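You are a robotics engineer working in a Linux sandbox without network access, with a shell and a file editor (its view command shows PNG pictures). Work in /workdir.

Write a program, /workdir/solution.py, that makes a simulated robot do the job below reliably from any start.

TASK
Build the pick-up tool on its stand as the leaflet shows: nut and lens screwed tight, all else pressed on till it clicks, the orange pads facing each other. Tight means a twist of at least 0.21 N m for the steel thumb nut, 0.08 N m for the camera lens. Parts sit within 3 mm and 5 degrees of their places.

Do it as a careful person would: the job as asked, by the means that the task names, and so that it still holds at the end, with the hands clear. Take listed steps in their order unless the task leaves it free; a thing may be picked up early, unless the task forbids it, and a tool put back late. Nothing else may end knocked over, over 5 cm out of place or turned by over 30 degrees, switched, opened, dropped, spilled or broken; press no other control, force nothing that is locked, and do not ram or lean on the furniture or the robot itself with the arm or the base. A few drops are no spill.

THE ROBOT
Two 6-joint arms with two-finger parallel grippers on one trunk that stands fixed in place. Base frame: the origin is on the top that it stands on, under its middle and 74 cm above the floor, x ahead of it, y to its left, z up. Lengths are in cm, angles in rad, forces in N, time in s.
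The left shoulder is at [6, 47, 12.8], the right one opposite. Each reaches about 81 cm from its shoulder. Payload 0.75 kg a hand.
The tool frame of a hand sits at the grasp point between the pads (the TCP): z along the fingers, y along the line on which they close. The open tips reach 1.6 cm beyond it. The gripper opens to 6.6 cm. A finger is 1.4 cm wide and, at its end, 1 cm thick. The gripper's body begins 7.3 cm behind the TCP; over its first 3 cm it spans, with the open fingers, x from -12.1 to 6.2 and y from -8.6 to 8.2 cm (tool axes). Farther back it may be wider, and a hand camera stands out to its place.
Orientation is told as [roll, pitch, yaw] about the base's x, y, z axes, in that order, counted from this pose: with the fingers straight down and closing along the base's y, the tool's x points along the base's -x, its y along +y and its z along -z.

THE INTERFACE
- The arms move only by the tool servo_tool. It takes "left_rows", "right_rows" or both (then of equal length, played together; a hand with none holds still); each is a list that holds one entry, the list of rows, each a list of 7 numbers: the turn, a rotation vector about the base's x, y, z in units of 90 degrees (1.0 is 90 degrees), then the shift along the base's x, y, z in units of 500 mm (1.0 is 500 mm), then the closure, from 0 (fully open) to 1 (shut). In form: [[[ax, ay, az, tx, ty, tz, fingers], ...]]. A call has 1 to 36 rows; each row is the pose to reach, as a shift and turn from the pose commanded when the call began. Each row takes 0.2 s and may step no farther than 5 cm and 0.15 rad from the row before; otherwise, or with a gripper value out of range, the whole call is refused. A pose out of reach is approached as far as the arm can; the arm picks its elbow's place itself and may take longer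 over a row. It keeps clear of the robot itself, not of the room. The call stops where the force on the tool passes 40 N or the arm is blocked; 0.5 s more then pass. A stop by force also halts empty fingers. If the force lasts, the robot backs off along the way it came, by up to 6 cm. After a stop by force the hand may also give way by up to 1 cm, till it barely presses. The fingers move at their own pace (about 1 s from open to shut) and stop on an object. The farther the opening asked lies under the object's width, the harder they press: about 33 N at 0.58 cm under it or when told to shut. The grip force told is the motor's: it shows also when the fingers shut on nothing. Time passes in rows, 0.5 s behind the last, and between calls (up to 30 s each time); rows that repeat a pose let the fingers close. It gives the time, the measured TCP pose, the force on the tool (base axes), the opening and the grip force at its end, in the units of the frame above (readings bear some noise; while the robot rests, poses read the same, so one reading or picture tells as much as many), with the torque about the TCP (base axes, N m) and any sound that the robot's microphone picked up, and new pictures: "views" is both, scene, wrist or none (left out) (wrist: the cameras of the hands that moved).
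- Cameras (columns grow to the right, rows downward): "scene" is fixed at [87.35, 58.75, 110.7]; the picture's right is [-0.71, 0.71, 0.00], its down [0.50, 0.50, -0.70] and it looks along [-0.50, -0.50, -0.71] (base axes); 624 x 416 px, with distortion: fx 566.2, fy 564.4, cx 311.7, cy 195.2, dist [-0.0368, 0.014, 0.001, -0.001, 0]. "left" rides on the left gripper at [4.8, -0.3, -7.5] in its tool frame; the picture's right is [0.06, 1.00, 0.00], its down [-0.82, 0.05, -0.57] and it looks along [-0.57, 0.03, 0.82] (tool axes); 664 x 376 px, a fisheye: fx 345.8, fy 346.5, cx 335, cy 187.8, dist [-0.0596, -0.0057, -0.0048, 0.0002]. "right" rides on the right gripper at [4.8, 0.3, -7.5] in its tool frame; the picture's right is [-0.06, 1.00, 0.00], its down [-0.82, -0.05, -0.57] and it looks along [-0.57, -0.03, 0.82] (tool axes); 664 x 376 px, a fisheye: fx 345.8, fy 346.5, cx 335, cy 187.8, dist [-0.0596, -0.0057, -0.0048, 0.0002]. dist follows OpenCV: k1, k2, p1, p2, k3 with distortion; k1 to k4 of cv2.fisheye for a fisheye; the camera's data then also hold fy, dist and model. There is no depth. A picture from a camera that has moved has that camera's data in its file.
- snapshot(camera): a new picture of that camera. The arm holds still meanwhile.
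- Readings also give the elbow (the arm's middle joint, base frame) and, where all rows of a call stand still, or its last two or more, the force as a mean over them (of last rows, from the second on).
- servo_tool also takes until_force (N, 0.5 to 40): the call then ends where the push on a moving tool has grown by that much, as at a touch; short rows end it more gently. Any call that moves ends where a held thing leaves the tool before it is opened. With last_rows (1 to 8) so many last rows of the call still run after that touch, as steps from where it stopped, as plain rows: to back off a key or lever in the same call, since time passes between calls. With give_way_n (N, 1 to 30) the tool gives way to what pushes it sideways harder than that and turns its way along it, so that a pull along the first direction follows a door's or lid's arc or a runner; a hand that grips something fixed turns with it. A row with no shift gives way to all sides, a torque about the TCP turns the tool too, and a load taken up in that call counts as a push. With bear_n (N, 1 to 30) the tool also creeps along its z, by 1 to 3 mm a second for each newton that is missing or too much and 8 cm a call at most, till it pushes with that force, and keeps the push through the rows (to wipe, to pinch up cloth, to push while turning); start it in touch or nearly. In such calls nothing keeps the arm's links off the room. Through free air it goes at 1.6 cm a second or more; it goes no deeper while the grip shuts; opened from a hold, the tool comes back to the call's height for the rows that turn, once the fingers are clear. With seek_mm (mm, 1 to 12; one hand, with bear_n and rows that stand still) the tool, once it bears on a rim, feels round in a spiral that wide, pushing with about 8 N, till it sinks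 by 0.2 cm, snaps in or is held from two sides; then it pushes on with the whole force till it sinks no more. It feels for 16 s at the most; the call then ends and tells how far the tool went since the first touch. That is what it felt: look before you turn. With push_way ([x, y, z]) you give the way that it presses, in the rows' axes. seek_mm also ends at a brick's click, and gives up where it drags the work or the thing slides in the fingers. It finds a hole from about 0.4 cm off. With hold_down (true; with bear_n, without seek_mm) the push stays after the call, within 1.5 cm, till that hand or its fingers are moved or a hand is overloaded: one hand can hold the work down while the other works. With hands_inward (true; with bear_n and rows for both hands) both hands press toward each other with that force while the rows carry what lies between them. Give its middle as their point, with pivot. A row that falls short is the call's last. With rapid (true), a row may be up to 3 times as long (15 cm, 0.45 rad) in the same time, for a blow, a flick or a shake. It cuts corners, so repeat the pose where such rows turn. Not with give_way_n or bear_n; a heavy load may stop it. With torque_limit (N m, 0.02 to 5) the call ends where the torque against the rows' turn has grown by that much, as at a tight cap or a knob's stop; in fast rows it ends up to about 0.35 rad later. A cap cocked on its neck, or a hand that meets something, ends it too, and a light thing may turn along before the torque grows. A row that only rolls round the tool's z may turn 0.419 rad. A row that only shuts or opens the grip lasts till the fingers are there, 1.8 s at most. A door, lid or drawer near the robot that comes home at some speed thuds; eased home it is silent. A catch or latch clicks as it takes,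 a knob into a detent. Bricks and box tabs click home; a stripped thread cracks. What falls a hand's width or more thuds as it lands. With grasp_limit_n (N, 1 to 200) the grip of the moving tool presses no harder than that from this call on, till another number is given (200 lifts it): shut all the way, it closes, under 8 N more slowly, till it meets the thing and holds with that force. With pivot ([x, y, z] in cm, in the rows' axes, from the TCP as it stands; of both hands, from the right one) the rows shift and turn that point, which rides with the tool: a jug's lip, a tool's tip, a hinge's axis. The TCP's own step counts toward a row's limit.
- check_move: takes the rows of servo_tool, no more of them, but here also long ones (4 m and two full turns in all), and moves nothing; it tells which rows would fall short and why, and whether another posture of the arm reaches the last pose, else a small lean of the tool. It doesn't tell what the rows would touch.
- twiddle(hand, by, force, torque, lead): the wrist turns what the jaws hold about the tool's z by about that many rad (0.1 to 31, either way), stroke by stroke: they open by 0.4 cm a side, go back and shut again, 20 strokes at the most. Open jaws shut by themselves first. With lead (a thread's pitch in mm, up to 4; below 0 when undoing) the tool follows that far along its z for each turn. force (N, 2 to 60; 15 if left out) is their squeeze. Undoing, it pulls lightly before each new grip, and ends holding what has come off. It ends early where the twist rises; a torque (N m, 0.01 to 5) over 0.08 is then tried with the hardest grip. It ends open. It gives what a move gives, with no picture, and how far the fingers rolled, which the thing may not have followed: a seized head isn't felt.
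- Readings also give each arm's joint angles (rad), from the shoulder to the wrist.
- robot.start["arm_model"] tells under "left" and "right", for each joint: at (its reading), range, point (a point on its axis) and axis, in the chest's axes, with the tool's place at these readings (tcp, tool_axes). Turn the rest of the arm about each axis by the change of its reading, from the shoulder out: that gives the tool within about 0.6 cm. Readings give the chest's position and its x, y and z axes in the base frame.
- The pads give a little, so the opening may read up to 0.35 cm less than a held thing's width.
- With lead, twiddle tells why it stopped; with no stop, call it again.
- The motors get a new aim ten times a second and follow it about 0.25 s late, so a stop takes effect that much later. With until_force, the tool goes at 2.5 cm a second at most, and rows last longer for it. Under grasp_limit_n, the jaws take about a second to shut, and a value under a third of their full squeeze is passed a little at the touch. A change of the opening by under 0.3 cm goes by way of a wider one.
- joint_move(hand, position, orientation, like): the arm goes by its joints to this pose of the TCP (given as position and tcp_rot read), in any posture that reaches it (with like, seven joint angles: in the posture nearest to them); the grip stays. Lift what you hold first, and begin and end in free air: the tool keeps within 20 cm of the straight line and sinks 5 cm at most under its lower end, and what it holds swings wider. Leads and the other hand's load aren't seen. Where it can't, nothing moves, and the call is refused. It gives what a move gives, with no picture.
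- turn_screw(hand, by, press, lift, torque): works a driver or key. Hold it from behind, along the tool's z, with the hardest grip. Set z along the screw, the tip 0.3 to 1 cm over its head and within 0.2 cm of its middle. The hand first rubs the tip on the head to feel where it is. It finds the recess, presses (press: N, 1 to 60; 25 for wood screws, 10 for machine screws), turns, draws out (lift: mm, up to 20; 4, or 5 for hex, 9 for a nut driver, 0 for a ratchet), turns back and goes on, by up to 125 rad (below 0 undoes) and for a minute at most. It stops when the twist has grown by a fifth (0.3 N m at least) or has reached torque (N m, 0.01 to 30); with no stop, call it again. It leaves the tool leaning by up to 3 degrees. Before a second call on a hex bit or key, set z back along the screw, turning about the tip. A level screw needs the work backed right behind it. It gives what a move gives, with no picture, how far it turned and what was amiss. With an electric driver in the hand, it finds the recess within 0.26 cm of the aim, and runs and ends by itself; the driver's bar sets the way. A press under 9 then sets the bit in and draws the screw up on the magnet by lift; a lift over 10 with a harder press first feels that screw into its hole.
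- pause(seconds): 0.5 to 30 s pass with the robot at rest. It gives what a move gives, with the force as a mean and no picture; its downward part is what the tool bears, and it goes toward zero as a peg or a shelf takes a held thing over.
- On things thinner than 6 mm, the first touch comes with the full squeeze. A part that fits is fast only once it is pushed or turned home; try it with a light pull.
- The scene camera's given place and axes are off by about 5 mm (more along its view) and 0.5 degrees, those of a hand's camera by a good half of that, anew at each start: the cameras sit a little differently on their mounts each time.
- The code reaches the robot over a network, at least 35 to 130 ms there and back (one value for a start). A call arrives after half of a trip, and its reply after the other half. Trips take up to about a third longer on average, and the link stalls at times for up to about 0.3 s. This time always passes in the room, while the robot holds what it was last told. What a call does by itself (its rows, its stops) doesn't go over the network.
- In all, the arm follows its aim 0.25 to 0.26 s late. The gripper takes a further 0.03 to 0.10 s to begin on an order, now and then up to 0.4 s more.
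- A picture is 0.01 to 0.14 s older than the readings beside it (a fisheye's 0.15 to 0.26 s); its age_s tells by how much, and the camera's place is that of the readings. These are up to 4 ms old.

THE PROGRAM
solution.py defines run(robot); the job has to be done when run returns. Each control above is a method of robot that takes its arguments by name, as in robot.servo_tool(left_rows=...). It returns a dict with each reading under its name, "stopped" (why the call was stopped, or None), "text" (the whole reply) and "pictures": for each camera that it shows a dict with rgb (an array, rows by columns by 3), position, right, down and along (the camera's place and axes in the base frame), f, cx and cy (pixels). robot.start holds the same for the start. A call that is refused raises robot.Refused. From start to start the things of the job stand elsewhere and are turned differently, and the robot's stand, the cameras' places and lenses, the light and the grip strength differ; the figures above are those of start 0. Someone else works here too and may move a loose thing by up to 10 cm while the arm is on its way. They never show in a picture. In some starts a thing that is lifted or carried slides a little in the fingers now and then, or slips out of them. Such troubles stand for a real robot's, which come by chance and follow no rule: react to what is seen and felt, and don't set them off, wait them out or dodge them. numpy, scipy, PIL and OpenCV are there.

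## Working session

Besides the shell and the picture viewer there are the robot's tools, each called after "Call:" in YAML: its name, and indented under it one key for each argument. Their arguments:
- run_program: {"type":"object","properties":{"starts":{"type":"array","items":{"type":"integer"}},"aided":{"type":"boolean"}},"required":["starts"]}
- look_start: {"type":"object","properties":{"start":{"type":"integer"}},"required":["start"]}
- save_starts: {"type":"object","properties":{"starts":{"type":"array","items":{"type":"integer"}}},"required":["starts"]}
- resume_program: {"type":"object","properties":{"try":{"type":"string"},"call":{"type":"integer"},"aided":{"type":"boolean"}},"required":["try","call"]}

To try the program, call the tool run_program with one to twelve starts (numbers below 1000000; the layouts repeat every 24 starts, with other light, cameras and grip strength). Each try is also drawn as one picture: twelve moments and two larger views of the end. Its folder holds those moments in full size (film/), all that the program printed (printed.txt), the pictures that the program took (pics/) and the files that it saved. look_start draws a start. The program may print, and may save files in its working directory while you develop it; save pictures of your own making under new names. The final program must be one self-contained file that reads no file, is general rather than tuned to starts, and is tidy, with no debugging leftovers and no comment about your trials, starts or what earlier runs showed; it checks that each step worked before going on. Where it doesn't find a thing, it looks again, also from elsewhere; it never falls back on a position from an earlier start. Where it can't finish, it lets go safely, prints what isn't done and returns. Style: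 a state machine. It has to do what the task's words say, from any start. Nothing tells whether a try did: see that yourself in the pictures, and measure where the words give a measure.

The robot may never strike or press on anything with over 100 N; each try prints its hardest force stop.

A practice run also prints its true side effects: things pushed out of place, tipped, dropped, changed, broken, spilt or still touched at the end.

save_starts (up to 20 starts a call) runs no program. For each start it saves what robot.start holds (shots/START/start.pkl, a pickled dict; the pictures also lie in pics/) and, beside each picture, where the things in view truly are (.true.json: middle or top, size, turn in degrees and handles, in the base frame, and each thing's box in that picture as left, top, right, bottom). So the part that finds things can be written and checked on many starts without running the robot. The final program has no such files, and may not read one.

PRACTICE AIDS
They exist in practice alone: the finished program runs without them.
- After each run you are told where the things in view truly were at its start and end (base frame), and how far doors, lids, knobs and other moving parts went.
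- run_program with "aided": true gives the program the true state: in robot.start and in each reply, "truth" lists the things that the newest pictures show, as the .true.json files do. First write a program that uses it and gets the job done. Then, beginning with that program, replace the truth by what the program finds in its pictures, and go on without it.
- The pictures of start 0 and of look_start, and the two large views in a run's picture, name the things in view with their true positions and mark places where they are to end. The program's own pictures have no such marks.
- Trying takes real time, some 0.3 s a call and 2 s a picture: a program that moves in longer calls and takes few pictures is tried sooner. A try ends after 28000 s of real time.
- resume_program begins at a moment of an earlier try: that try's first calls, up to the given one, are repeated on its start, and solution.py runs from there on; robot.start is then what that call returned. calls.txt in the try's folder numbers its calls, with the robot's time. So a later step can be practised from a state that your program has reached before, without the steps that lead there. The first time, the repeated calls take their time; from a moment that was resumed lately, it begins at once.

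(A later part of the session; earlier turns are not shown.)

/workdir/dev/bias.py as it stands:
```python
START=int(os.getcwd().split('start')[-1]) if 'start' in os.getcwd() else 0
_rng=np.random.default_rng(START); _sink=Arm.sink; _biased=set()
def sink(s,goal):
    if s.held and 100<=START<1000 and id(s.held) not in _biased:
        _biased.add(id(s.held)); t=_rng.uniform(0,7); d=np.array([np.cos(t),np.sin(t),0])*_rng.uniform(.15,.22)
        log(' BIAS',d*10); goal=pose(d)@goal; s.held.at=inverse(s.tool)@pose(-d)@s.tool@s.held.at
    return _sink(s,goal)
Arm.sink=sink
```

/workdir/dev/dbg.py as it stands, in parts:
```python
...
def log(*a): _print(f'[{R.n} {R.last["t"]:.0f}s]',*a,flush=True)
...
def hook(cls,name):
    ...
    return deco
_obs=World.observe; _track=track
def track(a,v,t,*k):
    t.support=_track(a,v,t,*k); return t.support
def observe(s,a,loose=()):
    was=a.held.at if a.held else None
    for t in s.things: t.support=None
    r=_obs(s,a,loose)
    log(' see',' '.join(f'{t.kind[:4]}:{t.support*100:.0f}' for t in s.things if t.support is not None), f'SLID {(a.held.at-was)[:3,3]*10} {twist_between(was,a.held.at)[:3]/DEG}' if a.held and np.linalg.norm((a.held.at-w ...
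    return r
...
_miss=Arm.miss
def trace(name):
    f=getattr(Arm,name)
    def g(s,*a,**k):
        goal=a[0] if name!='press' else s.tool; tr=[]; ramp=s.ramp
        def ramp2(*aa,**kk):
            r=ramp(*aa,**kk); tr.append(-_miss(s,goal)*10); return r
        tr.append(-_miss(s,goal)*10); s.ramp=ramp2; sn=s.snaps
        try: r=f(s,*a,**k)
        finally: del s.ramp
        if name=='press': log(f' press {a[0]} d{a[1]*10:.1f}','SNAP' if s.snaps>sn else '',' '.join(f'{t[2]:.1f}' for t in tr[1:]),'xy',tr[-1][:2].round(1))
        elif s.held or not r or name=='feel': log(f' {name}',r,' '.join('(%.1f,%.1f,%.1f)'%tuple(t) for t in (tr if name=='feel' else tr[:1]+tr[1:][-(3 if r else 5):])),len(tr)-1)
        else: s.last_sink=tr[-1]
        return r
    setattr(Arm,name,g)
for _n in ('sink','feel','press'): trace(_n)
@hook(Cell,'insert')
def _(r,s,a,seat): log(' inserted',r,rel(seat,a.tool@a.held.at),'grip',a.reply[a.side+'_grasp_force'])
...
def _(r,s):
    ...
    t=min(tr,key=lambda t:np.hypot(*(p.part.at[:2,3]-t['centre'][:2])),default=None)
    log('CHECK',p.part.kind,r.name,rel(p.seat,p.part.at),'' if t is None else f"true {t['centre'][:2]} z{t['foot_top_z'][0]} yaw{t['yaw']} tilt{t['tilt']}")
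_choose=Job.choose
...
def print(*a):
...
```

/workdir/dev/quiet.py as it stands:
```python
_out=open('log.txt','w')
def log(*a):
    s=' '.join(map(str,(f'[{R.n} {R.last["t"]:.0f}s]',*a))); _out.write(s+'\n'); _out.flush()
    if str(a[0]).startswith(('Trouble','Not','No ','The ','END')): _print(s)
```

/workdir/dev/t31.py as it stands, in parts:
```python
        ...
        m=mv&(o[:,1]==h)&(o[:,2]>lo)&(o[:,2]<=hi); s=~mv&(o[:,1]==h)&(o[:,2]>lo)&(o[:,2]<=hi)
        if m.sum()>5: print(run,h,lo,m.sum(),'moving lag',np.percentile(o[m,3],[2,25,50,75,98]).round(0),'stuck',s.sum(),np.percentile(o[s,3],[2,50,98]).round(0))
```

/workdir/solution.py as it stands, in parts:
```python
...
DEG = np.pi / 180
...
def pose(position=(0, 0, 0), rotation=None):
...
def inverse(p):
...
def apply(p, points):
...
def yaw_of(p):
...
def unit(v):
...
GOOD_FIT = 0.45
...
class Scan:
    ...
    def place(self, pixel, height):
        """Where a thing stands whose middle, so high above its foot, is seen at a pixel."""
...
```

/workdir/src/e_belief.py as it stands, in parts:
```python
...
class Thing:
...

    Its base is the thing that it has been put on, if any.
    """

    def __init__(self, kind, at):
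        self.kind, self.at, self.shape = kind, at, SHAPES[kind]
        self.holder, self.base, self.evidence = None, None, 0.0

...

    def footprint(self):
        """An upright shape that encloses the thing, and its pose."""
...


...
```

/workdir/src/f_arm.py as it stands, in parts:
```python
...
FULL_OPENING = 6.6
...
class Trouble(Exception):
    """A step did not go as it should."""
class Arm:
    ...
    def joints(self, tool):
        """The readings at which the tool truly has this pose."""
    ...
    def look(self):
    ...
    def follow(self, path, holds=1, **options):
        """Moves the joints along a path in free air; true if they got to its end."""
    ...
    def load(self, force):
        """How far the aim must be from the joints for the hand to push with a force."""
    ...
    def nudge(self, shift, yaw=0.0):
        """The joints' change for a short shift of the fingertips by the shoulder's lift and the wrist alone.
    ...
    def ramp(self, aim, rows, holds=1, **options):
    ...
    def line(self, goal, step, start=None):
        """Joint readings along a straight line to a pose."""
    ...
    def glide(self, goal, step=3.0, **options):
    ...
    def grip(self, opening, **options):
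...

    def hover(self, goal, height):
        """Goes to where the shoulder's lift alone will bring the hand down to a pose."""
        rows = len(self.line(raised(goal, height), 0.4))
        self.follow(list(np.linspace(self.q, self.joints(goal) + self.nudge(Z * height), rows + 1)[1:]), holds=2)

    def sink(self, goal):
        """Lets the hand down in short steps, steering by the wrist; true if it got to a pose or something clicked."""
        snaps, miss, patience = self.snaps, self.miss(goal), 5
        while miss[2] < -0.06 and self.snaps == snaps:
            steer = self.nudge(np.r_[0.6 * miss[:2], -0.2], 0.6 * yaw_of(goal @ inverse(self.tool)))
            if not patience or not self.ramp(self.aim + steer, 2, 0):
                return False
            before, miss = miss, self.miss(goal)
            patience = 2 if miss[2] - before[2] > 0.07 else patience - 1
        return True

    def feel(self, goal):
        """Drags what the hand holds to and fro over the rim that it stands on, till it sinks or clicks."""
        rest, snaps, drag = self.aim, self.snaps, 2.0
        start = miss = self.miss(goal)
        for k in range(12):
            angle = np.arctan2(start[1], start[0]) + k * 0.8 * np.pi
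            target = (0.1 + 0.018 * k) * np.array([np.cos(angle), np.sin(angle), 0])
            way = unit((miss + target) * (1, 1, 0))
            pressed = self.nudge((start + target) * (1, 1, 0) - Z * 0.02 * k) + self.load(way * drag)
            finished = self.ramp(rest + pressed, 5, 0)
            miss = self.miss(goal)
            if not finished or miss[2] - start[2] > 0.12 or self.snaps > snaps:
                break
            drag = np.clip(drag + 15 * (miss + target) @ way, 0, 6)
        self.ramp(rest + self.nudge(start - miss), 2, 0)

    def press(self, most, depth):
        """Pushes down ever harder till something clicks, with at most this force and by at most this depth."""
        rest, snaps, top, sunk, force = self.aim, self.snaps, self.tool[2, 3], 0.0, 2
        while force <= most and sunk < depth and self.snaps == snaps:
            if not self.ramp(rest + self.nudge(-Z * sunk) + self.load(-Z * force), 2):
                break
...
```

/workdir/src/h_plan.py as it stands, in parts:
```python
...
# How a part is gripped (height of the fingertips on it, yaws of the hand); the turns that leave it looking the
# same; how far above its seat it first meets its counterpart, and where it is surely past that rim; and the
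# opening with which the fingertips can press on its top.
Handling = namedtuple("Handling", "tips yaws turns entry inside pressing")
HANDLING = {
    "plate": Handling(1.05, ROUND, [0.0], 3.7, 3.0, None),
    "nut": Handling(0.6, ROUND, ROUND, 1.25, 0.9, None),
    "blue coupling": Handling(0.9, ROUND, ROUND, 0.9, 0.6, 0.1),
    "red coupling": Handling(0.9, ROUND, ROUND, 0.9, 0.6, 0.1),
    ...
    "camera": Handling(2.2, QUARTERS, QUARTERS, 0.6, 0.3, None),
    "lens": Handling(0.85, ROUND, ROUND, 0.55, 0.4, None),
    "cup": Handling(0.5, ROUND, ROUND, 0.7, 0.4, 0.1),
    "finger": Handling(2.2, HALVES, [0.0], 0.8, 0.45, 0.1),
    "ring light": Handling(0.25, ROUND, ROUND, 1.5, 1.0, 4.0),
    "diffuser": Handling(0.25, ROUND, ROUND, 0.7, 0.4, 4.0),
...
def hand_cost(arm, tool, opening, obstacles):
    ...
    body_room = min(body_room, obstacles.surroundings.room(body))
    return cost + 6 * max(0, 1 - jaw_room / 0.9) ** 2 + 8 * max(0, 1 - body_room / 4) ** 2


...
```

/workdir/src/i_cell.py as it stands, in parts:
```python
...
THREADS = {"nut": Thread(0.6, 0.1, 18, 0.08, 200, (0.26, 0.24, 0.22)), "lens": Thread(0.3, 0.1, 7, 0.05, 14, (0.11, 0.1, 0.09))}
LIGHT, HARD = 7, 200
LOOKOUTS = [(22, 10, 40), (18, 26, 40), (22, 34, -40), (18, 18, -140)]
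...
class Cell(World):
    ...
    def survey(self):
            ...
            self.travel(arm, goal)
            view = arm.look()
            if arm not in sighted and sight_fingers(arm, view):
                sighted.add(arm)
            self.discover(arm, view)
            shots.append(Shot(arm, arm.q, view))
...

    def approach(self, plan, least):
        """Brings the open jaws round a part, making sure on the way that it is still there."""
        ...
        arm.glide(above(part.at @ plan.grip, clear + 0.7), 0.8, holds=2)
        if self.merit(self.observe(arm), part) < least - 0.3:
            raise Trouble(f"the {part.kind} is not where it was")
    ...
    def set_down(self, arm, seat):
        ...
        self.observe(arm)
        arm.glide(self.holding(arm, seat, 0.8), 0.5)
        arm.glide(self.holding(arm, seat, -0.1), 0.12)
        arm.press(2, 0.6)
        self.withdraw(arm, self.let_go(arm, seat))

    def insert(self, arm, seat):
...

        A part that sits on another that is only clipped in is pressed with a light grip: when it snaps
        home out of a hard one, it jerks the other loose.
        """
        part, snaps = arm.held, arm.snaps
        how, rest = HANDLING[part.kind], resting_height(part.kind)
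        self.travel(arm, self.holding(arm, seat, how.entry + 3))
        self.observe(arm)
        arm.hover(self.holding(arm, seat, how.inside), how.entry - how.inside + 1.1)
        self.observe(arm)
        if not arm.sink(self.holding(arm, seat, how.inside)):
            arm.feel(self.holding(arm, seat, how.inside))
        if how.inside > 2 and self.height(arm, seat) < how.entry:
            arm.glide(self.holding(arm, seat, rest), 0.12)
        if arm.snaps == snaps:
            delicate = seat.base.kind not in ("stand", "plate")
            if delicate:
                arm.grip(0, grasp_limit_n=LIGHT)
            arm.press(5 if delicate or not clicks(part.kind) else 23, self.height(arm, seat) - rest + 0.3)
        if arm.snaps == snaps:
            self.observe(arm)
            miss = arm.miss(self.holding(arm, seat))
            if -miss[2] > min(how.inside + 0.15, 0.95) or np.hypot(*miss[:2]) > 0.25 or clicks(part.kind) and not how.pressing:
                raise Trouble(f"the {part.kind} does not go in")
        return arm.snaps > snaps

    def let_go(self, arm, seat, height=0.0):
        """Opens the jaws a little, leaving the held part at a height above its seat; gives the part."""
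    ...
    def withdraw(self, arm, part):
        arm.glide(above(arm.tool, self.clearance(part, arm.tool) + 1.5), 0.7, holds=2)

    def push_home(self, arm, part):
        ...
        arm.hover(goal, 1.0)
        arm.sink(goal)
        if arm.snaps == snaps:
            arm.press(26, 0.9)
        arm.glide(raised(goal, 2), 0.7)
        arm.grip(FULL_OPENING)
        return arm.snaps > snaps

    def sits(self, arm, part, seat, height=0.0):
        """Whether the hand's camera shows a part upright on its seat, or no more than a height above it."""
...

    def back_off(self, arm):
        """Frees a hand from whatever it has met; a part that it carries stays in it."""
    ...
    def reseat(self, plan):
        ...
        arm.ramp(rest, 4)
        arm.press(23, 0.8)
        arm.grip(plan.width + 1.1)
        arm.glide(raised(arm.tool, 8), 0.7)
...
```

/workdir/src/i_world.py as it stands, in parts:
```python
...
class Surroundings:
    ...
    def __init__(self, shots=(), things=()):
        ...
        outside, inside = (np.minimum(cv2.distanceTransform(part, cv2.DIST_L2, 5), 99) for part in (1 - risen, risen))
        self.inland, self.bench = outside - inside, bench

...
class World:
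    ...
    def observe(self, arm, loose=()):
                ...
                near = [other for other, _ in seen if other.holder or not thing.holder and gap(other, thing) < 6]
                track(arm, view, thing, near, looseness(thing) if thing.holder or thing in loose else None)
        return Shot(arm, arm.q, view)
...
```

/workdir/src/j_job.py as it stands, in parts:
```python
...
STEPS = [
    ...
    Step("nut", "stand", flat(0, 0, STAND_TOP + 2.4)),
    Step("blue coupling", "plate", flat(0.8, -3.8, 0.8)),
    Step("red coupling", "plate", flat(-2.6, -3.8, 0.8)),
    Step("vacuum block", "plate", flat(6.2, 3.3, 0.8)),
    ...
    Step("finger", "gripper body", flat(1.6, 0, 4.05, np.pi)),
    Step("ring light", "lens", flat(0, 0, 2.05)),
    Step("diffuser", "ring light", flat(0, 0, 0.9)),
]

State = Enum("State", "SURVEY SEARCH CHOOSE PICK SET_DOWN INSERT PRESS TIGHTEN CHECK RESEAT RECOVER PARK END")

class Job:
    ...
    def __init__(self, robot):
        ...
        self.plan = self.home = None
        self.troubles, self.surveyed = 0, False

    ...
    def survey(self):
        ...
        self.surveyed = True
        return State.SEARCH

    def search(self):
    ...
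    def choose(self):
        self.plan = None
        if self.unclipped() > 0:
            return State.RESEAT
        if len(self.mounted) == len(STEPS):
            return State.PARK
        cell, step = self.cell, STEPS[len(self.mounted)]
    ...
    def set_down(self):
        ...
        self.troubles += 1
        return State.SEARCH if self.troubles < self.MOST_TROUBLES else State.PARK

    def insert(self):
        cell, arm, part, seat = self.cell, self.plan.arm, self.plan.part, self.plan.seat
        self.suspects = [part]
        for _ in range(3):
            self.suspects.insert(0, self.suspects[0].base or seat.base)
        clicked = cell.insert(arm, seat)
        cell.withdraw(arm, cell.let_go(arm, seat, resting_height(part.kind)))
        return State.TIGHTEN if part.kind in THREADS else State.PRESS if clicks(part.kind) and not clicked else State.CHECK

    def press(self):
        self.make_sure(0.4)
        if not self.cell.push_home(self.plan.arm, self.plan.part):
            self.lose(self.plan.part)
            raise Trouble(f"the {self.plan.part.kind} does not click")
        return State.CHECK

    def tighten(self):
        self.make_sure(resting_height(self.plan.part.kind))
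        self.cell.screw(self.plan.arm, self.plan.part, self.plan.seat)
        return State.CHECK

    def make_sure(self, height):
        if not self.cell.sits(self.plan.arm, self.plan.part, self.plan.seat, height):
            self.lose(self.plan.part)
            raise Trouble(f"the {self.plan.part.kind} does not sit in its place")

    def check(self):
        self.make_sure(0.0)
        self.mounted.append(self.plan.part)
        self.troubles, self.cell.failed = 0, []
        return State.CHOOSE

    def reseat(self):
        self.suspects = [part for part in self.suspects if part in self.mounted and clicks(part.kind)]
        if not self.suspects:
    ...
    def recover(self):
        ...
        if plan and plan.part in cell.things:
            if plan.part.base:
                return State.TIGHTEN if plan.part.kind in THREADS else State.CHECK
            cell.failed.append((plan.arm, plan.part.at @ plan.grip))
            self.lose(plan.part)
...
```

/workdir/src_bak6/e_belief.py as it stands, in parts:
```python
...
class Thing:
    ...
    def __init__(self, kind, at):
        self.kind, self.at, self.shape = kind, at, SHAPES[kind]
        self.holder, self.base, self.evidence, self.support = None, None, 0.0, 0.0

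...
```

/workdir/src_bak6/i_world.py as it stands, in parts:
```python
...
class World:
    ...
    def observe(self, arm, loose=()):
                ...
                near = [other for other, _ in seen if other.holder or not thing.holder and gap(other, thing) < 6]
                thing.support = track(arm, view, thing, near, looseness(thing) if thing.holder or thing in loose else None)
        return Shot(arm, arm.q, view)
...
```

```bash
cd /workdir && sed -i 's/if m.sum()>5/if m.sum()>0 and s.sum()>0/' dev/t31.py && python3 dev/t31.py; grep -E "sink" runs/040_start1/log.txt | head -8; python3 dev/jt.py 040_start1 60 80
```

```text
040_start0 1510 226
040_start0 0 0 11 moving lag [ 8. 11. 12. 12. 14.] stuck 9 [-1.  8. 15.]
040_start0 0 42 14 moving lag [ 4.  8.  9. 12. 13.] stuck 21 [-14.   1.  15.]
040_start0 1 42 23 moving lag [-19. -11.  -9.  -8.   9.] stuck 17 [-27.  -7.   1.]
040_start0 1 50 32 moving lag [-13. -10.  -8.  -4.   0.] stuck 57 [-39. -22.   1.]
040_start1 377 41
040_start2 398 49
040_start7 377 41
040_start12 568 60
040_start12 0 50 1 moving lag [-40. -40. -40. -40. -40.] stuck 48 [-55. -41. -24.]
040_start12 1 0 4 moving lag [-4. -4. -3. -2.  1.] stuck 7 [-18.  -2.   6.]
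040_start5 191 21
[54 106s]  sink False (4.4,-3.7,14.5) (1.8,0.2,15.7) (-0.2,-1.6,15.8) (0.5,-1.1,15.9) (-0.0,-0.4,16.1) (-0.0,0.1,15.9) 5
[84 143s]  sink False (-0.9,0.2,18.0) (-0.7,-0.6,17.7) (0.2,-0.4,17.7) (0.0,0.6,16.9) (-0.0,1.1,17.0) (0.5,-1.1,17.1) 6
[104 165s]  sink False (-0.1,-2.9,11.6) (0.6,-0.2,10.8) (0.7,0.6,9.7) (0.4,1.7,9.7) (0.1,0.6,9.9) 4
[125 189s]  sink False (-1.7,-2.2,13.4) (-1.2,-0.9,12.2) (-0.6,3.0,12.2) (1.0,-0.2,12.5) 3
[181 262s]  sink False (4.4,-0.7,14.2) (1.4,-0.5,13.5) (1.2,0.2,13.6) (-0.1,2.4,13.4) (-0.1,-0.4,13.5) (-0.1,-0.0,13.3) 5
[207 294s]  sink False (1.0,-1.2,12.3) (0.9,-0.0,12.4) (1.0,-0.3,10.6) (-0.1,2.2,10.4) (-0.3,-0.2,11.8) 4
[234 328s]  sink False (1.6,-1.0,11.4) (1.7,-0.7,8.8) (0.3,1.2,8.9) (0.4,1.1,9.1) 3
[289 406s]  sink False (4.3,-3.3,15.9) (2.9,-1.3,14.8) (1.2,0.7,15.0) (0.2,0.4,16.8) 3
60 l 5 daim  -27.3    0.2   -3.4  -12.5  -32.7    0.1 | dq  -29.5    0.6   -3.3   -6.8  -25.1   -1.2 | lag   -5.2  -27.1    8.8   -4.6  -27.4   -2.8 Fz -5.4
61 l 5 daim   27.3    0.4    3.4   22.6   34.8   -0.6 | dq   16.5    2.3   -1.8   20.2   23.1    0.2 | lag    5.6  -28.9   14.0   -2.2  -15.7   -3.6 Fz -3.3
62 l 5 daim  -28.9    0.7    2.5  -33.7    0.4    0.6 | dq  -17.6   -2.2    4.2  -31.5    8.7    0.3 | lag   -5.7  -26.0   12.2   -4.4  -24.0   -3.3 Fz -4.5
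63 l 5 daim   28.9    0.0   -2.5   39.9  -11.3   -0.4 | dq   20.2    1.9   -3.5   38.6  -10.3   -0.7 | lag    3.0  -27.9   13.3   -3.2  -25.1   -2.9 Fz -2.3
64 l 5 daim   -3.8    0.6    0.6  -21.5   14.6    0.3 | dq    1.9   -0.9    2.6  -21.1    9.5    1.8 | lag   -2.7  -26.4   11.2   -3.5  -20.0   -4.5 Fz -3.2
65 l 5 daim    7.9    0.2   -1.6   14.0  -30.7    0.2 | dq    3.7    0.7   -0.2    7.9  -20.9   -0.2 | lag    1.5  -26.9    9.9    2.6  -29.7   -4.1 Fz -4.2
66 l 5 daim   -4.1    0.4    1.0    3.7   30.1   -0.7 | dq    0.3   -0.1    2.4    6.3   26.8    0.2 | lag   -2.9  -26.4    8.5   -0.0  -26.4   -5.0 Fz -6.6
67 l 2 daim    0.0   -3.1    0.0    8.1    3.0   -0.2 | dq   -0.4    1.1   -1.3    6.2    1.5   -0.3 | lag   -2.5  -30.6    9.7    1.9  -25.0   -4.9 Fz -4.3
68 l 3 daim    0.0    4.0    2.6    0.0   -0.2    0.0 | dq    0.2   -1.1    2.2    1.0   -6.0    0.2 | lag   -2.7  -25.5   10.1    0.9  -19.2   -5.1 Fz -1.5
69 l 3 daim   -0.0    6.2    3.9    0.0   -0.2    0.0 | dq    0.1    2.7   -1.6   -0.6    9.1    0.0 | lag   -2.8  -22.0   15.6    1.6  -28.5   -5.1 Fz -3.6
70 l 2 daim    0.0   -8.3   -6.5   -0.1    0.1    0.0 | dq   -0.2    2.0   -2.1    1.5   -6.2    0.8 | lag   -2.5  -32.3   11.2    0.0  -22.2   -5.9 Fz -2.8
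72 l 1 daim    0.0    0.0    0.0    0.0    0.0    0.0 | dq   -0.2   -2.1    4.0    0.9   -4.6   -0.2 | lag   -2.3  -30.2    7.2   -0.9  -17.6   -5.7 Fz -2.3
73 l 11 daim   11.6   36.6 -196.0   -4.7  161.1    6.7 | dq    7.2   35.8 -206.1   -4.3  174.7    0.5 | lag    2.1  -29.5   17.3   -1.3  -31.3    0.5 Fz -11.4
75 l 5 daim  -28.4  -54.9  135.4   14.3 -111.2  -20.4 | dq  -19.5  -30.6  129.7   10.5 -115.1   -9.7 | lag   -6.8  -53.8   23.1    2.5  -27.3  -10.2 Fz -2.3
77 l 7 daim    5.7  -35.3  116.3   -7.6 -110.0   -2.5 | dq   -0.3  -36.4  117.0   -2.2 -103.9   -4.1 | lag   -0.8  -52.6   22.3   -2.9  -33.4   -8.7 Fz -3.5
79 l 2 daim    0.0    3.8   -0.0    2.5   -1.3   -0.5 | dq    0.4    0.1    1.2   -0.4   -4.4   -0.7 | lag   -1.2  -48.9   21.2   -0.0  -30.4   -8.4 Fz -2.9
80 l 2 daim    0.0    3.7    0.0    2.2    0.6    0.2 | dq    0.3   -1.3    1.9   -0.8   -2.4    0.3 | lag   -1.5  -44.0   19.3    3.0  -27.3   -8.5 Fz -3.6
```

```bash
cd /workdir && cp -r src src_bak7 && python3 - <<'E'
import re
p='src/f_arm.py'; s=open(p).read()
i=s.index('    def hover(self, goal, height):')
s=s[:i]+'''    def hover(self, goal, height):
        """Goes to where the shoulder's lift alone will bring the hand down to a pose, and comes there from above."""
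        high, low = (self.joints(goal) + self.nudge(Z * h) for h in (height + 1.5, height))
        rows = len(self.line(raised(goal, height + 1.5), 0.5))
        self.follow([*np.linspace(self.q, high, rows + 1)[1:], *np.linspace(high, low, 6)[1:]], holds=1)

    def steer(self, goal, drop, guided):
        """The joints' change that lets the hand down and halves its sideways miss; a guided hand is left some slack."""
        aside, yaw = self.miss(goal)[:2], yaw_of(goal @ inverse(self.tool))
        aside = unit(aside) * max(0, np.linalg.norm(aside) - 0.1 * guided)
        return self.nudge(np.r_[aside / 2, -drop], np.sign(yaw) * max(0, abs(yaw) - 0.015 * guided) / 2)

    def sink(self, goal, guide=0.0):
        """Lets the hand down in short steps; true if it got to a pose or something clicked.

        Below the height of the guide, what it holds is led by what it enters.
        """
        snaps, lowest, patience = self.snaps, -self.miss(goal)[2], 8
        while (height := -self.miss(goal)[2]) > 0.06 and self.snaps == snaps:
            if height < lowest - 0.1:
                lowest, patience = height, max(patience, 5)
            if not patience or not self.ramp(self.aim + self.steer(goal, 0.2 * (patience > 2), height < guide), 2, 0):
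                return False
            patience -= 1
        return True

    def press(self, goal, most):
        """Pushes down ever harder, with at most this force, till something clicks or the hand is at a pose."""
        rest, snaps, height, force = self.aim, self.snaps, -self.miss(goal)[2], 3
        while force <= most and height > 0 and self.snaps == snaps:
            if not self.ramp(rest + self.load(-Z * force), 2):
                break
            before, height = height, -self.miss(goal)[2]
            rest = rest + self.steer(goal, before - height, True)
            force += 3 * (before - height < 0.1)
        self.ramp(rest, 2, 0)
'''
open(p,'w').write(s)

p='src/h_plan.py'; s=open(p).read()
s=s.replace('''same; how far above its seat it first meets its counterpart, and where it is surely past that rim; and the
# opening''','''same; how far above its seat it first meets its counterpart, and below what height it is surely in; and the
# opening''')
for k,a,b in [("plate","3.7, 3.0","3.7, 0.6"),("nut","1.25, 0.9","1.25, 0.95"),("lens","0.55, 0.4","0.55, 0.48"),("cup","0.7, 0.4","0.7, 0.55"),("finger","0.8, 0.45","0.8, 0.6"),("ring light","1.5, 1.0","1.5, 1.1"),("diffuser","0.7, 0.4","0.7, 0.55"),("blue coupling","0.9, 0.6","0.9, 0.75"),("red coupling","0.9, 0.6","0.9, 0.75")]:
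    s,n=re.subn(r'("%s": Handling\(.*)%s'%(k,re.escape(a)),r'\g<1>'+b,s); assert n==1,k
s=s.replace("6 * max(0, 1 - jaw_room / 0.9) ** 2","9 * max(0, 1 - jaw_room / 0.9) ** 2")
open(p,'w').write(s)

p='src/e_belief.py'; s=open(p).read()
s=s.replace("""    Its base is the thing that it has been put on, if any.
""","""    Its base is the thing that it has been put on, if any; its support the share of its edges that were last seen.
""").replace("self.holder, self.base, self.evidence = None, None, 0.0","self.holder, self.base, self.evidence, self.support = None, None, 0.0, 0.0")
s=s.replace('''    def footprint(self):''','''    def stack(self):
        """The things that this one stands on, from the lowest up, and itself."""
        return (self.base.stack() if self.base else []) + [self]

    def footprint(self):''')
open(p,'w').write(s)

p='src/i_world.py'; s=open(p).read()
s=s.replace("                track(arm, view, thing, near,","                thing.support = track(arm, view, thing, near,")
s=s.replace("""        view = arm.look()
        seen = [(thing, arm.sight""","""        view = arm.look()
        for thing in self.things:
            thing.support = 0.0
        seen = [(thing, arm.sight""")
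s=s.replace("self.inland, self.bench = outside - inside, bench","self.inland = outside - inside")
open(p,'w').write(s)

p='src/i_cell.py'; s=open(p).read()
s=s.replace("LIGHT, HARD = 7, 200","GENTLE, LIGHT, HARD = 3.5, 7, 200")
i=s.index('    def approach(self, plan, least):'); j=s.index('        if self.merit(self.observe(arm), part) < least - 0.3:')
s=s[:i]+'''    def overhead(self, tool, least):
        """The hand lifted from a pose by at least so much, and till it can open wide among the things."""
        obstacles = self.obstacles()
        poses = [above(tool, least + more) for more in range(10)]
        return next((at for at in poses if obstacles.room(apply(at, jaw_points(FULL_OPENING))) > 1.5), poses[-1])

    def approach(self, plan, least):
        """Brings the open jaws round a part, making sure on the way that it is still there."""
        arm, part = plan.arm, plan.part
        clear = self.clearance(part, part.at @ plan.grip)
        arm.set_jaws(FULL_OPENING)
        self.travel(arm, self.overhead(part.at @ plan.grip, clear + 4))
        if self.merit(self.observe(arm, [part]), part) < least:
            raise Trouble(f"the {part.kind} is not where it was")
        arm.grip(plan.width + 1.2)
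        arm.glide(above(part.at @ plan.grip, clear + 0.7), 0.8, holds=2)
'''+s[j:]
s=s.replace('''        arm.glide(self.holding(arm, seat, 0.8), 0.5)
        arm.glide(self.holding(arm, seat, -0.1), 0.12)
        arm.press(2, 0.6)
''','''        arm.hover(self.holding(arm, seat), 0.8)
        arm.sink(self.holding(arm, seat, -0.3), 0.6)
''')
i=s.index('        part, snaps = arm.held, arm.snaps'); j=s.index('    def let_go(')
s=s[:i]+'''        part, snaps = arm.held, arm.snaps
        how, delicate = HANDLING[part.kind], seat.base.kind not in ("stand", "plate")
        level = how.entry - 0.7 if part.kind == "plate" else resting_height(part.kind) - 0.15
        self.travel(arm, self.holding(arm, seat, how.entry + 3))
        if delicate:
            arm.grip(0, grasp_limit_n=GENTLE)
        self.observe(arm)
        arm.hover(self.holding(arm, seat, level), how.entry - level + 1.1)
        self.observe(arm)
        arm.sink(self.holding(arm, seat, level), how.entry - level - 0.15)
        if part.kind == "plate" and self.height(arm, seat) < how.entry - 0.3:
            arm.glide(self.holding(arm, seat, -0.1), 0.12)
        elif clicks(part.kind) and not delicate and arm.snaps == snaps and self.height(arm, seat) < how.entry + 0.2:
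            arm.press(self.holding(arm, seat, -0.3), 18)
        if arm.snaps == snaps:
            self.observe(arm)
            miss = arm.miss(self.holding(arm, seat))
            if -miss[2] > how.inside or np.hypot(*miss[:2]) > 0.25 or clicks(part.kind) and not how.pressing:
                raise Trouble(f"the {part.kind} does not go in")
        return arm.snaps > snaps

'''+s[j:]
s=s.replace("""        A part that sits on another that is only clipped in is pressed with a light grip: when it snaps
        home out of a hard one, it jerks the other loose.""","""        A part that goes on another that is only clipped in is held gently: when it snaps home out of a
        hard grip, it jerks the other loose.""")
s=s.replace("arm.glide(above(arm.tool, self.clearance(part, arm.tool) + 1.5), 0.7, holds=2)","arm.glide(self.overhead(arm.tool, self.clearance(part, arm.tool) + 1.5), 0.7, holds=2)")
s=s.replace('''        arm.sink(goal)
        if arm.snaps == snaps:
            arm.press(26, 0.9)
        arm.glide(raised(goal, 2), 0.7)
''','''        arm.sink(raised(goal, -0.5), 0.5)
        if arm.snaps == snaps:
            arm.press(raised(goal, -0.9), 21)
        arm.glide(self.overhead(goal, 2), 0.7)
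''')
i=s.index('    def sits('); j=s.index('    def back_off(')
s=s[:i]+'''    def sits(self, arm, part, seat, height):
        """Whether the hand's camera shows a part upright on its seat, or no more than a height above it."""
        for rise in (0, 4):
            if rise:
                arm.glide(within_reach(arm, above(arm.tool, rise)), holds=2)
            shot = self.observe(arm, [part])
            off = inverse(seat.at()) @ part.at
            if (np.hypot(*off[:2, 3]) < 0.3 and off[2, 3] < height and off[2, 2] > np.cos(5 * DEG)
                    and (part.support > GOOD_FIT or self.merit(shot, part) > 0.7)):
                return True
        return False

'''+s[j:]
s=s.replace('''        arm.press(23, 0.8)
''','''        arm.press(raised(plan.part.at @ plan.grip, -0.5), 24)
''')
open(p,'w').write(s)
E
cat > /tmp/e.py <<'E'
p='/workdir/src/j_job.py'; s=open(p).read()
s=s.replace("SURVEY SEARCH CHOOSE PICK SET_DOWN INSERT PRESS TIGHTEN CHECK RESEAT RECOVER PARK END","SURVEY SEARCH CHOOSE PICK SET_DOWN INSERT CHECK PRESS TIGHTEN RESEAT RECOVER PARK END")
s=s.replace("self.troubles, self.surveyed = 0, False","self.troubles, self.pushes, self.surveyed, self.fast = 0, 0, False, False")
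s=s.replace('''        self.plan = None
        if self.unclipped() > 0:
            return State.RESEAT
        if len(self.mounted) == len(STEPS):
''','''        self.plan = None
        if self.unclipped() > 0:
            return State.RESEAT
        if len(self.mounted) == len(STEPS) or self.troubles >= self.MOST_TROUBLES:
''')
s=s.replace("        return State.SEARCH if self.troubles < self.MOST_TROUBLES else State.PARK\n","        return State.SEARCH\n")
i=s.index('    def insert(self):'); j=s.index('    def reseat(self):')
s=s[:i]+'''    def insert(self):
        cell, arm, part, seat = self.cell, self.plan.arm, self.plan.part, self.plan.seat
        self.suspects, self.pushes = seat.base.stack() + [part], 0
        self.fast = cell.insert(arm, seat) or part.kind == "plate"
        cell.withdraw(arm, cell.let_go(arm, seat, resting_height(part.kind)))
        return State.CHECK

    def check(self):
        """A part that sits in its place is made fast if it is not yet; any other is taken up anew."""
        part = self.plan.part
        height = 0.3 if self.fast else HANDLING[part.kind].inside + 0.1
        if not self.cell.sits(self.plan.arm, part, self.plan.seat, height) or not self.fast and self.pushes == 2:
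            print(f"Trouble: the {part.kind} does not sit in its place.")
            self.troubles, part.base = self.troubles + 2, None
            if part.support < GOOD_FIT:
                self.lose(part)
            return State.SEARCH
        if not self.fast:
            return State.TIGHTEN if part.kind in THREADS else State.PRESS
        self.mounted.append(part)
        self.troubles, self.cell.failed = 0, []
        return State.CHOOSE

    def press(self):
        self.pushes += 1
        self.fast = self.cell.push_home(self.plan.arm, self.plan.part)
        return State.CHECK

    def tighten(self):
        self.cell.screw(self.plan.arm, self.plan.part, self.plan.seat)
        self.fast = True
        return State.CHECK

'''+s[j:]
s=s.replace('''            if plan.part.base:
                return State.TIGHTEN if plan.part.kind in THREADS else State.CHECK
''','''            if plan.part.base:
                return State.CHECK
''')
open(p,'w').write(s)

p='/workdir/dev/dbg.py'; s=open(p).read()
s=s.replace('''_obs=World.observe; _track=track
def track(a,v,t,*k):
    t.support=_track(a,v,t,*k); return t.support
''','_obs=World.observe\n').replace("    for t in s.things: t.support=None\n","").replace("if t.support is not None)","if t.support)")
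i=s.index('def trace(name):'); j=s.index("@hook(Cell,'insert')")
s=s[:i]+'''def trace(name):
    f=getattr(Arm,name)
    def g(s,*a,**k):
        goal=a[0]; tr=[]; ramp=s.ramp
        def ramp2(*aa,**kk):
            r=ramp(*aa,**kk); tr.append(-_miss(s,goal)*10); return r
        tr.append(-_miss(s,goal)*10); s.ramp=ramp2; sn=s.snaps
        try: r=f(s,*a,**k)
        finally: del s.ramp
        s.last_sink=tr[-1]
        if name=='press' or s.held or not r or len(a)>1:
            log(f' {name}',r if name=='sink' else a[1],'SNAP' if s.snaps>sn else '',' '.join('%.1f/%.0f'%(t[2],np.hypot(*t[:2])*10) for t in tr),'xy',tr[-1][:2].round(1))
        return r
    setattr(Arm,name,g)
for _n in ('sink','press'): trace(_n)
'''+s[j:]
s=s.replace("log('CHECK',p.part.kind,r.name,","log('CHECK',p.part.kind,r.name,f'sup{p.part.support:.2f}',")
open(p,'w').write(s)
p='/workdir/dev/bias.py'; s=open(p).read()
s=s.replace("def sink(s,goal):","def sink(s,goal,*a):").replace("return _sink(s,goal)","return _sink(s,goal,*a)")
open(p,'w').write(s)
E
python3 /tmp/e.py && python3 build.py dev/wrap.py dev/dbg.py dev/quiet.py && python3 -c "
import ast;ast.parse(open('solution.py').read())" && python3 --version && cat build.py && grep -n "residual" src/*.py
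```

```text
2169 lines
Python 3.13.15
#!/usr/bin/env python3
"""build.py [dev files...]: concatenates src (+ dev files) into solution.py"""
import sys
parts=[open('/workdir/src/'+l.strip()).read().strip('\n') for l in open('/workdir/src/ORDER') if l.strip()]
parts+=[open(f).read().strip('\n') for f in sys.argv[1:]]
s='\n\n\n'.join(parts)+'\n'
compile(s,'solution.py','exec')
open('/workdir/solution.py','w').write(s); print(s.count('\n'),'lines')
src/c_view.py:180:            residual = (belief * miss).sum(1) / total
src/c_view.py:184:                                   scaled @ residual + self.prior @ twist_between(self.seen_at, self.guess))
src/c_view.py:185:            self.pull = scaled @ residual - self.information @ step
src/c_view.py:189:        self.residual, self.weight = residual, weight
```

```bash
cd /workdir && sed -i '/self.residual, self.weight = residual, weight/d' src/c_view.py && grep -n "\.weight\b" src/*.py dev/dbg.py; sed -n 150,190p src/c_view.py; python3 build.py dev/wrap.py dev/dbg.py dev/quiet.py
```

```text
src/c_view.py:107:        self.weight = np.minimum(np.linalg.norm(stretch, axis=1) * 100 * shape.step / 4, 1)[keep]
src/c_view.py:158:        score = outline.weight @ (strength / (strength + 8))
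src/c_view.py:179:            weight = outline.weight * total / (total + 0.25)
src/c_view.py:187:        self.count = outline.weight.sum()
src/c_view.py:188:        self.support = outline.weight @ belief.max(1) / self.count
        """Slides the whole outline over the picture and takes the best place."""
        outline = self.outline
        steps = np.arange(-reach, reach + 0.1, 1.5)
        shifts = np.dstack(np.meshgrid(steps, steps)).reshape(-1, 2)
        few = np.linspace(0, len(outline.points) - 1, min(160, len(outline.points))).astype(int)
        for name in ("points", "pixels", "normals", "contrast", "weight"):
            setattr(outline, name, getattr(outline, name)[few])
        strength = outline.strength(self.view, shifts)
        score = outline.weight @ (strength / (strength + 8))
        best = shifts[np.argmax(score * (1 - 0.15 * (shifts ** 2).sum(1) / reach ** 2))]
        jacobian = pixel_jacobian(self.view.lens, self.seen_at, outline.points).reshape(-1, 6) / np.sqrt(len(few))
        wanted = np.tile(best, len(few)) / np.sqrt(len(few))
        step = np.linalg.solve(jacobian.T @ jacobian + self.prior, jacobian.T @ wanted)
        self.seen_at = moved(self.seen_at, step)

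    def _refine(self, widths):
        outline, lens = self.outline, self.view.lens
        offsets = np.arange(-2.5 * widths[0] - 1, 2.5 * widths[0] + 1.1, 0.5)
        profile = outline.strength(self.view, outline.normals[:, None] * offsets[:, None])
        before, here, after = profile[:, :-2], profile[:, 1:-1], profile[:, 2:]
        peak = (here > before) & (here >= after) & (here > 1.5)
        place = offsets[1:-1] + 0.25 * (before - after) / np.minimum(before - 2 * here + after, -1e-6) * peak
        worth = peak * here ** 2 / (here ** 2 + 6.0 ** 2)
        for width in widths:
            jacobian = np.einsum("nk,nkj->nj", outline.normals, pixel_jacobian(lens, self.seen_at, outline.points))
            now = ((lens.project(apply(self.seen_at, outline.points)) - outline.pixels) * outline.normals).sum(1)
            miss = place - now[:, None]
            belief = worth * np.exp(-0.5 * (miss / width) ** 2)
            total = belief.sum(1) + 1e-9
            weight = outline.weight * total / (total + 0.25)
            residual = (belief * miss).sum(1) / total
            scaled = jacobian.T * weight / max(self.NOISE, width) ** 2
            self.information = scaled @ jacobian
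            step = np.linalg.solve(self.information + self.prior,
                                   scaled @ residual + self.prior @ twist_between(self.seen_at, self.guess))
            self.pull = scaled @ residual - self.information @ step
            self.seen_at = moved(self.seen_at, step)
        self.count = outline.weight.sum()
        self.support = outline.weight @ belief.max(1) / self.count
2168 lines
```

Call:
run_program:
  starts: [0,1,2,7]
  aided: true

```text
start 0: the program ran to its end; ended at 1090 s after 608 calls; force stops 0; side effects: none; picture: runs/041_start0/film.png
truly, at the start (base frame, cm): adapter plate middle [30.9, -27.9, 1.2], turned 90.0 degrees; steel thumb nut middle [14.1, -26.6, 1.0], turned 6.0 degrees; red air coupling middle [-3.2, 17.2, 1.3], turned -99.0 degrees; blue air coupling middle [36.2, 1.8, 1.3], turned 97.0 degrees; black camera middle [9.1, -5.8, 2.5], turned -27.0 degrees; camera lens middle [21.7, -17.2, 1.8], turned 10.0 degrees; ring light middle [5.6, -30.5, 0.8], turned -20.0 degrees; white diffuser middle [12.5, 7.7, 0.6], turned -93.0 degrees; gripper body middle [5.9, 21.1, 2.0], turned 51.0 degrees; vacuum block middle [21.9, 16.2, 3.1], turned -149.0 degrees; gripper finger middle [36.6, -2.0, 2.2], turned -12.0 degrees; suction cup middle [9.9, 29.3, 1.0], turned 104.0 degrees; gripper finger middle [13.4, -0.3, 2.2], turned 26.0 degrees; suction cup middle [33.1, 13.3, 1.0], turned -17.0 degrees; finger rest middle [20.8, 26.0, 0.7], turned 90.0 degrees
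truly, at the end (base frame, cm): adapter plate middle [22.2, 0.9, 5.5], turned 87.0 degrees; steel thumb nut middle [22.3, 0.9, 7.7], turned -68.0 degrees; red air coupling middle [-3.2, 17.2, 1.3], turned -99.0 degrees; blue air coupling middle [36.2, 1.8, 1.3], turned 97.0 degrees; black camera middle [9.1, -5.8, 2.5], turned -27.0 degrees; camera lens middle [21.7, -17.2, 1.8], turned 10.0 degrees; ring light middle [5.6, -30.5, 0.8], turned -20.0 degrees; white diffuser middle [12.5, 7.7, 0.6], turned -93.0 degrees; gripper body middle [5.9, 21.1, 2.0], turned 51.0 degrees; vacuum block middle [21.9, 16.2, 3.1], turned -149.0 degrees; gripper finger middle [36.6, -2.0, 2.2], turned -12.0 degrees; suction cup middle [9.9, 29.3, 1.0], turned 104.0 degrees; gripper finger middle [13.4, -0.3, 2.2], turned 26.0 degrees; suction cup middle [33.1, 13.3, 1.0], turned -17.0 degrees; finger rest middle [20.8, 26.0, 0.7], turned 90.0 degrees
[74 145s] Trouble: the nut slipped out of the right hand.
[299 548s] Trouble: the nut does not get tight.
[481 912s] Trouble: the nut does not get tight.
[485 917s] Trouble: the nut does not sit in its place.
[490 924s] Trouble: the nut is not where it was.
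[606 1085s] Not found: nut
[608 1090s] Not mounted: nut, blue coupling, red coupling, vacuum block, gripper body, camera, lens, cup, cup, finger, finger, ring light, diffuser
[608 1090s] END real 1330

start 1: the program ran to its end; ended at 1098 s after 800 calls; force stops 0; side effects: none; picture: runs/041_start1/film.png
truly, at the start (base frame, cm): adapter plate middle [8.8, 24.7, 1.2], turned 53.0 degrees; steel thumb nut middle [38.9, 17.3, 1.0], turned 53.0 degrees; red air coupling middle [32.8, -28.6, 1.3], turned 6.0 degrees; blue air coupling middle [35.9, -23.0, 1.3], turned -66.0 degrees; black camera middle [23.3, 21.0, 2.5], turned -14.0 degrees; camera lens middle [23.6, -7.0, 1.8], turned -105.0 degrees; ring light middle [31.8, 16.3, 0.8], turned -81.0 degrees; white diffuser middle [19.4, -21.4, 0.6], turned -179.0 degrees; gripper body middle [2.2, -18.4, 2.0], turned 135.0 degrees; vacuum block middle [26.4, -52.9, 3.1], turned 68.0 degrees; gripper finger middle [23.6, -34.1, 2.2], turned 68.0 degrees; suction cup middle [27.1, -24.3, 1.0], turned -48.0 degrees; gripper finger middle [9.6, -20.8, 2.2], turned 43.0 degrees; suction cup middle [31.0, -16.7, 1.0], turned 68.0 degrees; finger rest middle [14.2, -31.0, 0.7], turned -90.0 degrees; leaflet middle [51.6, -9.2, 13.3], turned -94.0 degrees
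truly, at the end (base frame, cm): adapter plate middle [12.8, -6.0, 5.5], turned -90.0 degrees; steel thumb nut middle [12.7, -6.0, 7.6], turned -73.0 degrees; red air coupling middle [9.0, -3.4, 6.4], turned -170.0 degrees; blue air coupling middle [9.0, -6.8, 6.4], turned 98.0 degrees; black camera middle [12.8, 0.6, 7.6], turned 90.0 degrees; camera lens middle [12.8, 0.6, 11.3], turned -124.0 degrees; ring light middle [12.8, 0.6, 12.4], turned 67.0 degrees; white diffuser middle [12.8, 0.6, 13.0], turned -113.0 degrees; gripper body middle [10.9, -12.2, 7.1], turned -90.0 degrees; vacuum block middle [16.0, -12.2, 8.2], turned -90.0 degrees; gripper finger middle [11.0, -10.8, 11.3], turned -90.0 degrees; suction cup middle [16.1, -13.8, 11.5], turned -29.0 degrees; gripper finger middle [10.9, -13.7, 11.3], turned 90.0 degrees; suction cup middle [16.0, -10.6, 11.5], turned 174.0 degrees; finger rest middle [14.2, -31.0, 0.7], turned -90.0 degrees; leaflet middle [51.6, -9.2, 13.3], turned -94.0 degrees
[613 859s] Trouble: the cup does not go in.
[800 1098s] The tool is built.
[800 1098s] END real 1362

start 2: the program ran to its end; ended at 863 s after 580 calls; force stops 0; side effects: none; picture: runs/041_start2/film.png
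truly, at the start (base frame, cm): adapter plate middle [4.2, 18.1, 1.2], turned -98.0 degrees; steel thumb nut middle [34.8, -1.5, 1.0], turned 118.0 degrees; red air coupling middle [36.9, -11.4, 1.3], turned 116.0 degrees; blue air coupling middle [27.9, 16.1, 1.3], turned 130.0 degrees; black camera middle [41.3, 19.1, 2.5], turned -55.0 degrees; camera lens middle [27.8, 5.3, 1.8], turned -47.0 degrees; ring light middle [16.6, 23.7, 0.8], turned -102.0 degrees; white diffuser middle [19.2, 13.9, 0.6], turned -22.0 degrees; gripper body middle [1.0, -15.8, 2.0], turned 166.0 degrees; vacuum block middle [24.9, -1.9, 3.1], turned 93.0 degrees; gripper finger middle [25.2, -39.0, 2.2], turned 92.0 degrees; suction cup middle [9.3, -34.0, 1.0], turned -90.0 degrees; gripper finger middle [12.2, -22.7, 2.2], turned -109.0 degrees; suction cup middle [36.0, -40.1, 1.0], turned 149.0 degrees; leaflet middle [50.8, -7.9, 13.3], turned -88.0 degrees; finger rest middle [14.2, -31.0, 0.7], turned -90.0 degrees
truly, at the end (base frame, cm): adapter plate middle [12.7, -6.0, 5.5], turned -90.0 degrees; steel thumb nut middle [12.7, -6.0, 7.6], turned -57.0 degrees; red air coupling middle [8.9, -3.4, 6.4], turned -73.0 degrees; blue air coupling middle [8.9, -6.8, 6.4], turned -39.0 degrees; black camera middle [12.7, 0.5, 7.7], turned -90.0 degrees; camera lens middle [12.7, 0.5, 11.5], turned 165.0 degrees; ring light middle [16.6, 23.7, 0.8], turned -102.0 degrees; white diffuser middle [19.2, 13.9, 0.6], turned -22.0 degrees; gripper body middle [10.9, -12.2, 7.1], turned -90.0 degrees; vacuum block middle [16.0, -12.2, 8.2], turned 90.0 degrees; gripper finger middle [25.2, -39.0, 2.2], turned 92.0 degrees; suction cup middle [9.3, -34.0, 1.0], turned -90.0 degrees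; gripper finger middle [12.2, -22.7, 2.2], turned -109.0 degrees; suction cup middle [36.0, -40.1, 1.0], turned 149.0 degrees; finger rest middle [14.2, -31.0, 0.7], turned -90.0 degrees; leaflet middle [50.8, -7.9, 13.3], turned -88.0 degrees
[580 863s] Not mounted: cup, cup, finger, finger, ring light, diffuser
[580 863s] Not all the mounted parts are clicked in.
[580 863s] END real 1014

start 7: the program ran to its end; ended at 1265 s after 878 calls; force stops 0; side effects: none; picture: runs/041_start7/film.png
truly, at the start (base frame, cm): adapter plate middle [5.8, 18.6, 1.2], turned -74.0 degrees; steel thumb nut middle [29.0, -3.4, 1.0], turned 24.0 degrees; red air coupling middle [34.5, -11.6, 1.3], turned 107.0 degrees; black camera middle [17.9, 22.7, 2.5], turned 120.0 degrees; camera lens middle [29.5, 29.4, 1.8], turned -58.0 degrees; ring light middle [32.1, 20.8, 0.8], turned 113.0 degrees; white diffuser middle [22.5, 8.9, 0.6], turned -116.0 degrees; gripper body middle [36.6, -35.1, 2.0], turned -120.0 degrees; vacuum block middle [27.5, -13.2, 3.1], turned 117.0 degrees; gripper finger middle [24.5, -5.2, 2.2], turned -140.0 degrees; suction cup middle [0.1, -11.7, 1.0], turned -93.0 degrees; gripper finger middle [38.3, -27.6, 2.2], turned -127.0 degrees; suction cup middle [28.6, -24.1, 1.0], turned -44.0 degrees; leaflet middle [51.9, -11.3, 13.3], turned -90.0 degrees; finger rest middle [14.2, -31.0, 0.7], turned -90.0 degrees
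truly, at the end (base frame, cm): adapter plate middle [12.7, -6.0, 5.5], turned -90.0 degrees; steel thumb nut middle [12.7, -6.0, 7.6], turned -101.0 degrees; red air coupling middle [8.9, -3.4, 6.4], turned 11.0 degrees; blue air coupling middle [8.9, -6.8, 6.5], turned -49.0 degrees; black camera middle [12.7, 0.6, 7.6], turned 90.0 degrees; camera lens middle [12.7, 0.6, 11.3], turned 13.0 degrees; ring light middle [32.1, 20.8, 0.8], turned 113.0 degrees; white diffuser middle [22.5, 8.9, 0.6], turned -116.0 degrees; gripper body middle [11.0, -12.2, 7.1], turned 90.0 degrees; vacuum block middle [16.1, -12.2, 8.2], turned -89.0 degrees; gripper finger middle [23.6, -5.9, 0.6], turned -141.0 degrees; suction cup middle [16.1, -13.8, 11.5], turned -89.0 degrees; gripper finger middle [11.0, -10.8, 11.3], turned -90.0 degrees; suction cup middle [16.1, -10.6, 11.5], turned 72.0 degrees; finger rest middle [14.2, -31.0, 0.7], turned -90.0 degrees; leaflet middle [51.9, -11.3, 13.3], turned -90.0 degrees
[711 972s] Trouble: the finger is not where it was.
[756 1041s] Trouble: the finger is not where it was.
[775 1076s] Trouble: the grip on the finger failed.
[798 1115s] Trouble: the hand did not get down to the finger.
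[814 1147s] Trouble: the finger is not where it was.
[834 1186s] Trouble: the finger is not where it was.
[850 1218s] Trouble: the finger is not where it was.
[861 1235s] Trouble: no hand can get at the finger.
[875 1257s] Trouble: the finger is not where it was.
[878 1264s] Not mounted: finger, ring light, diffuser
[878 1264s] END real 1539
```

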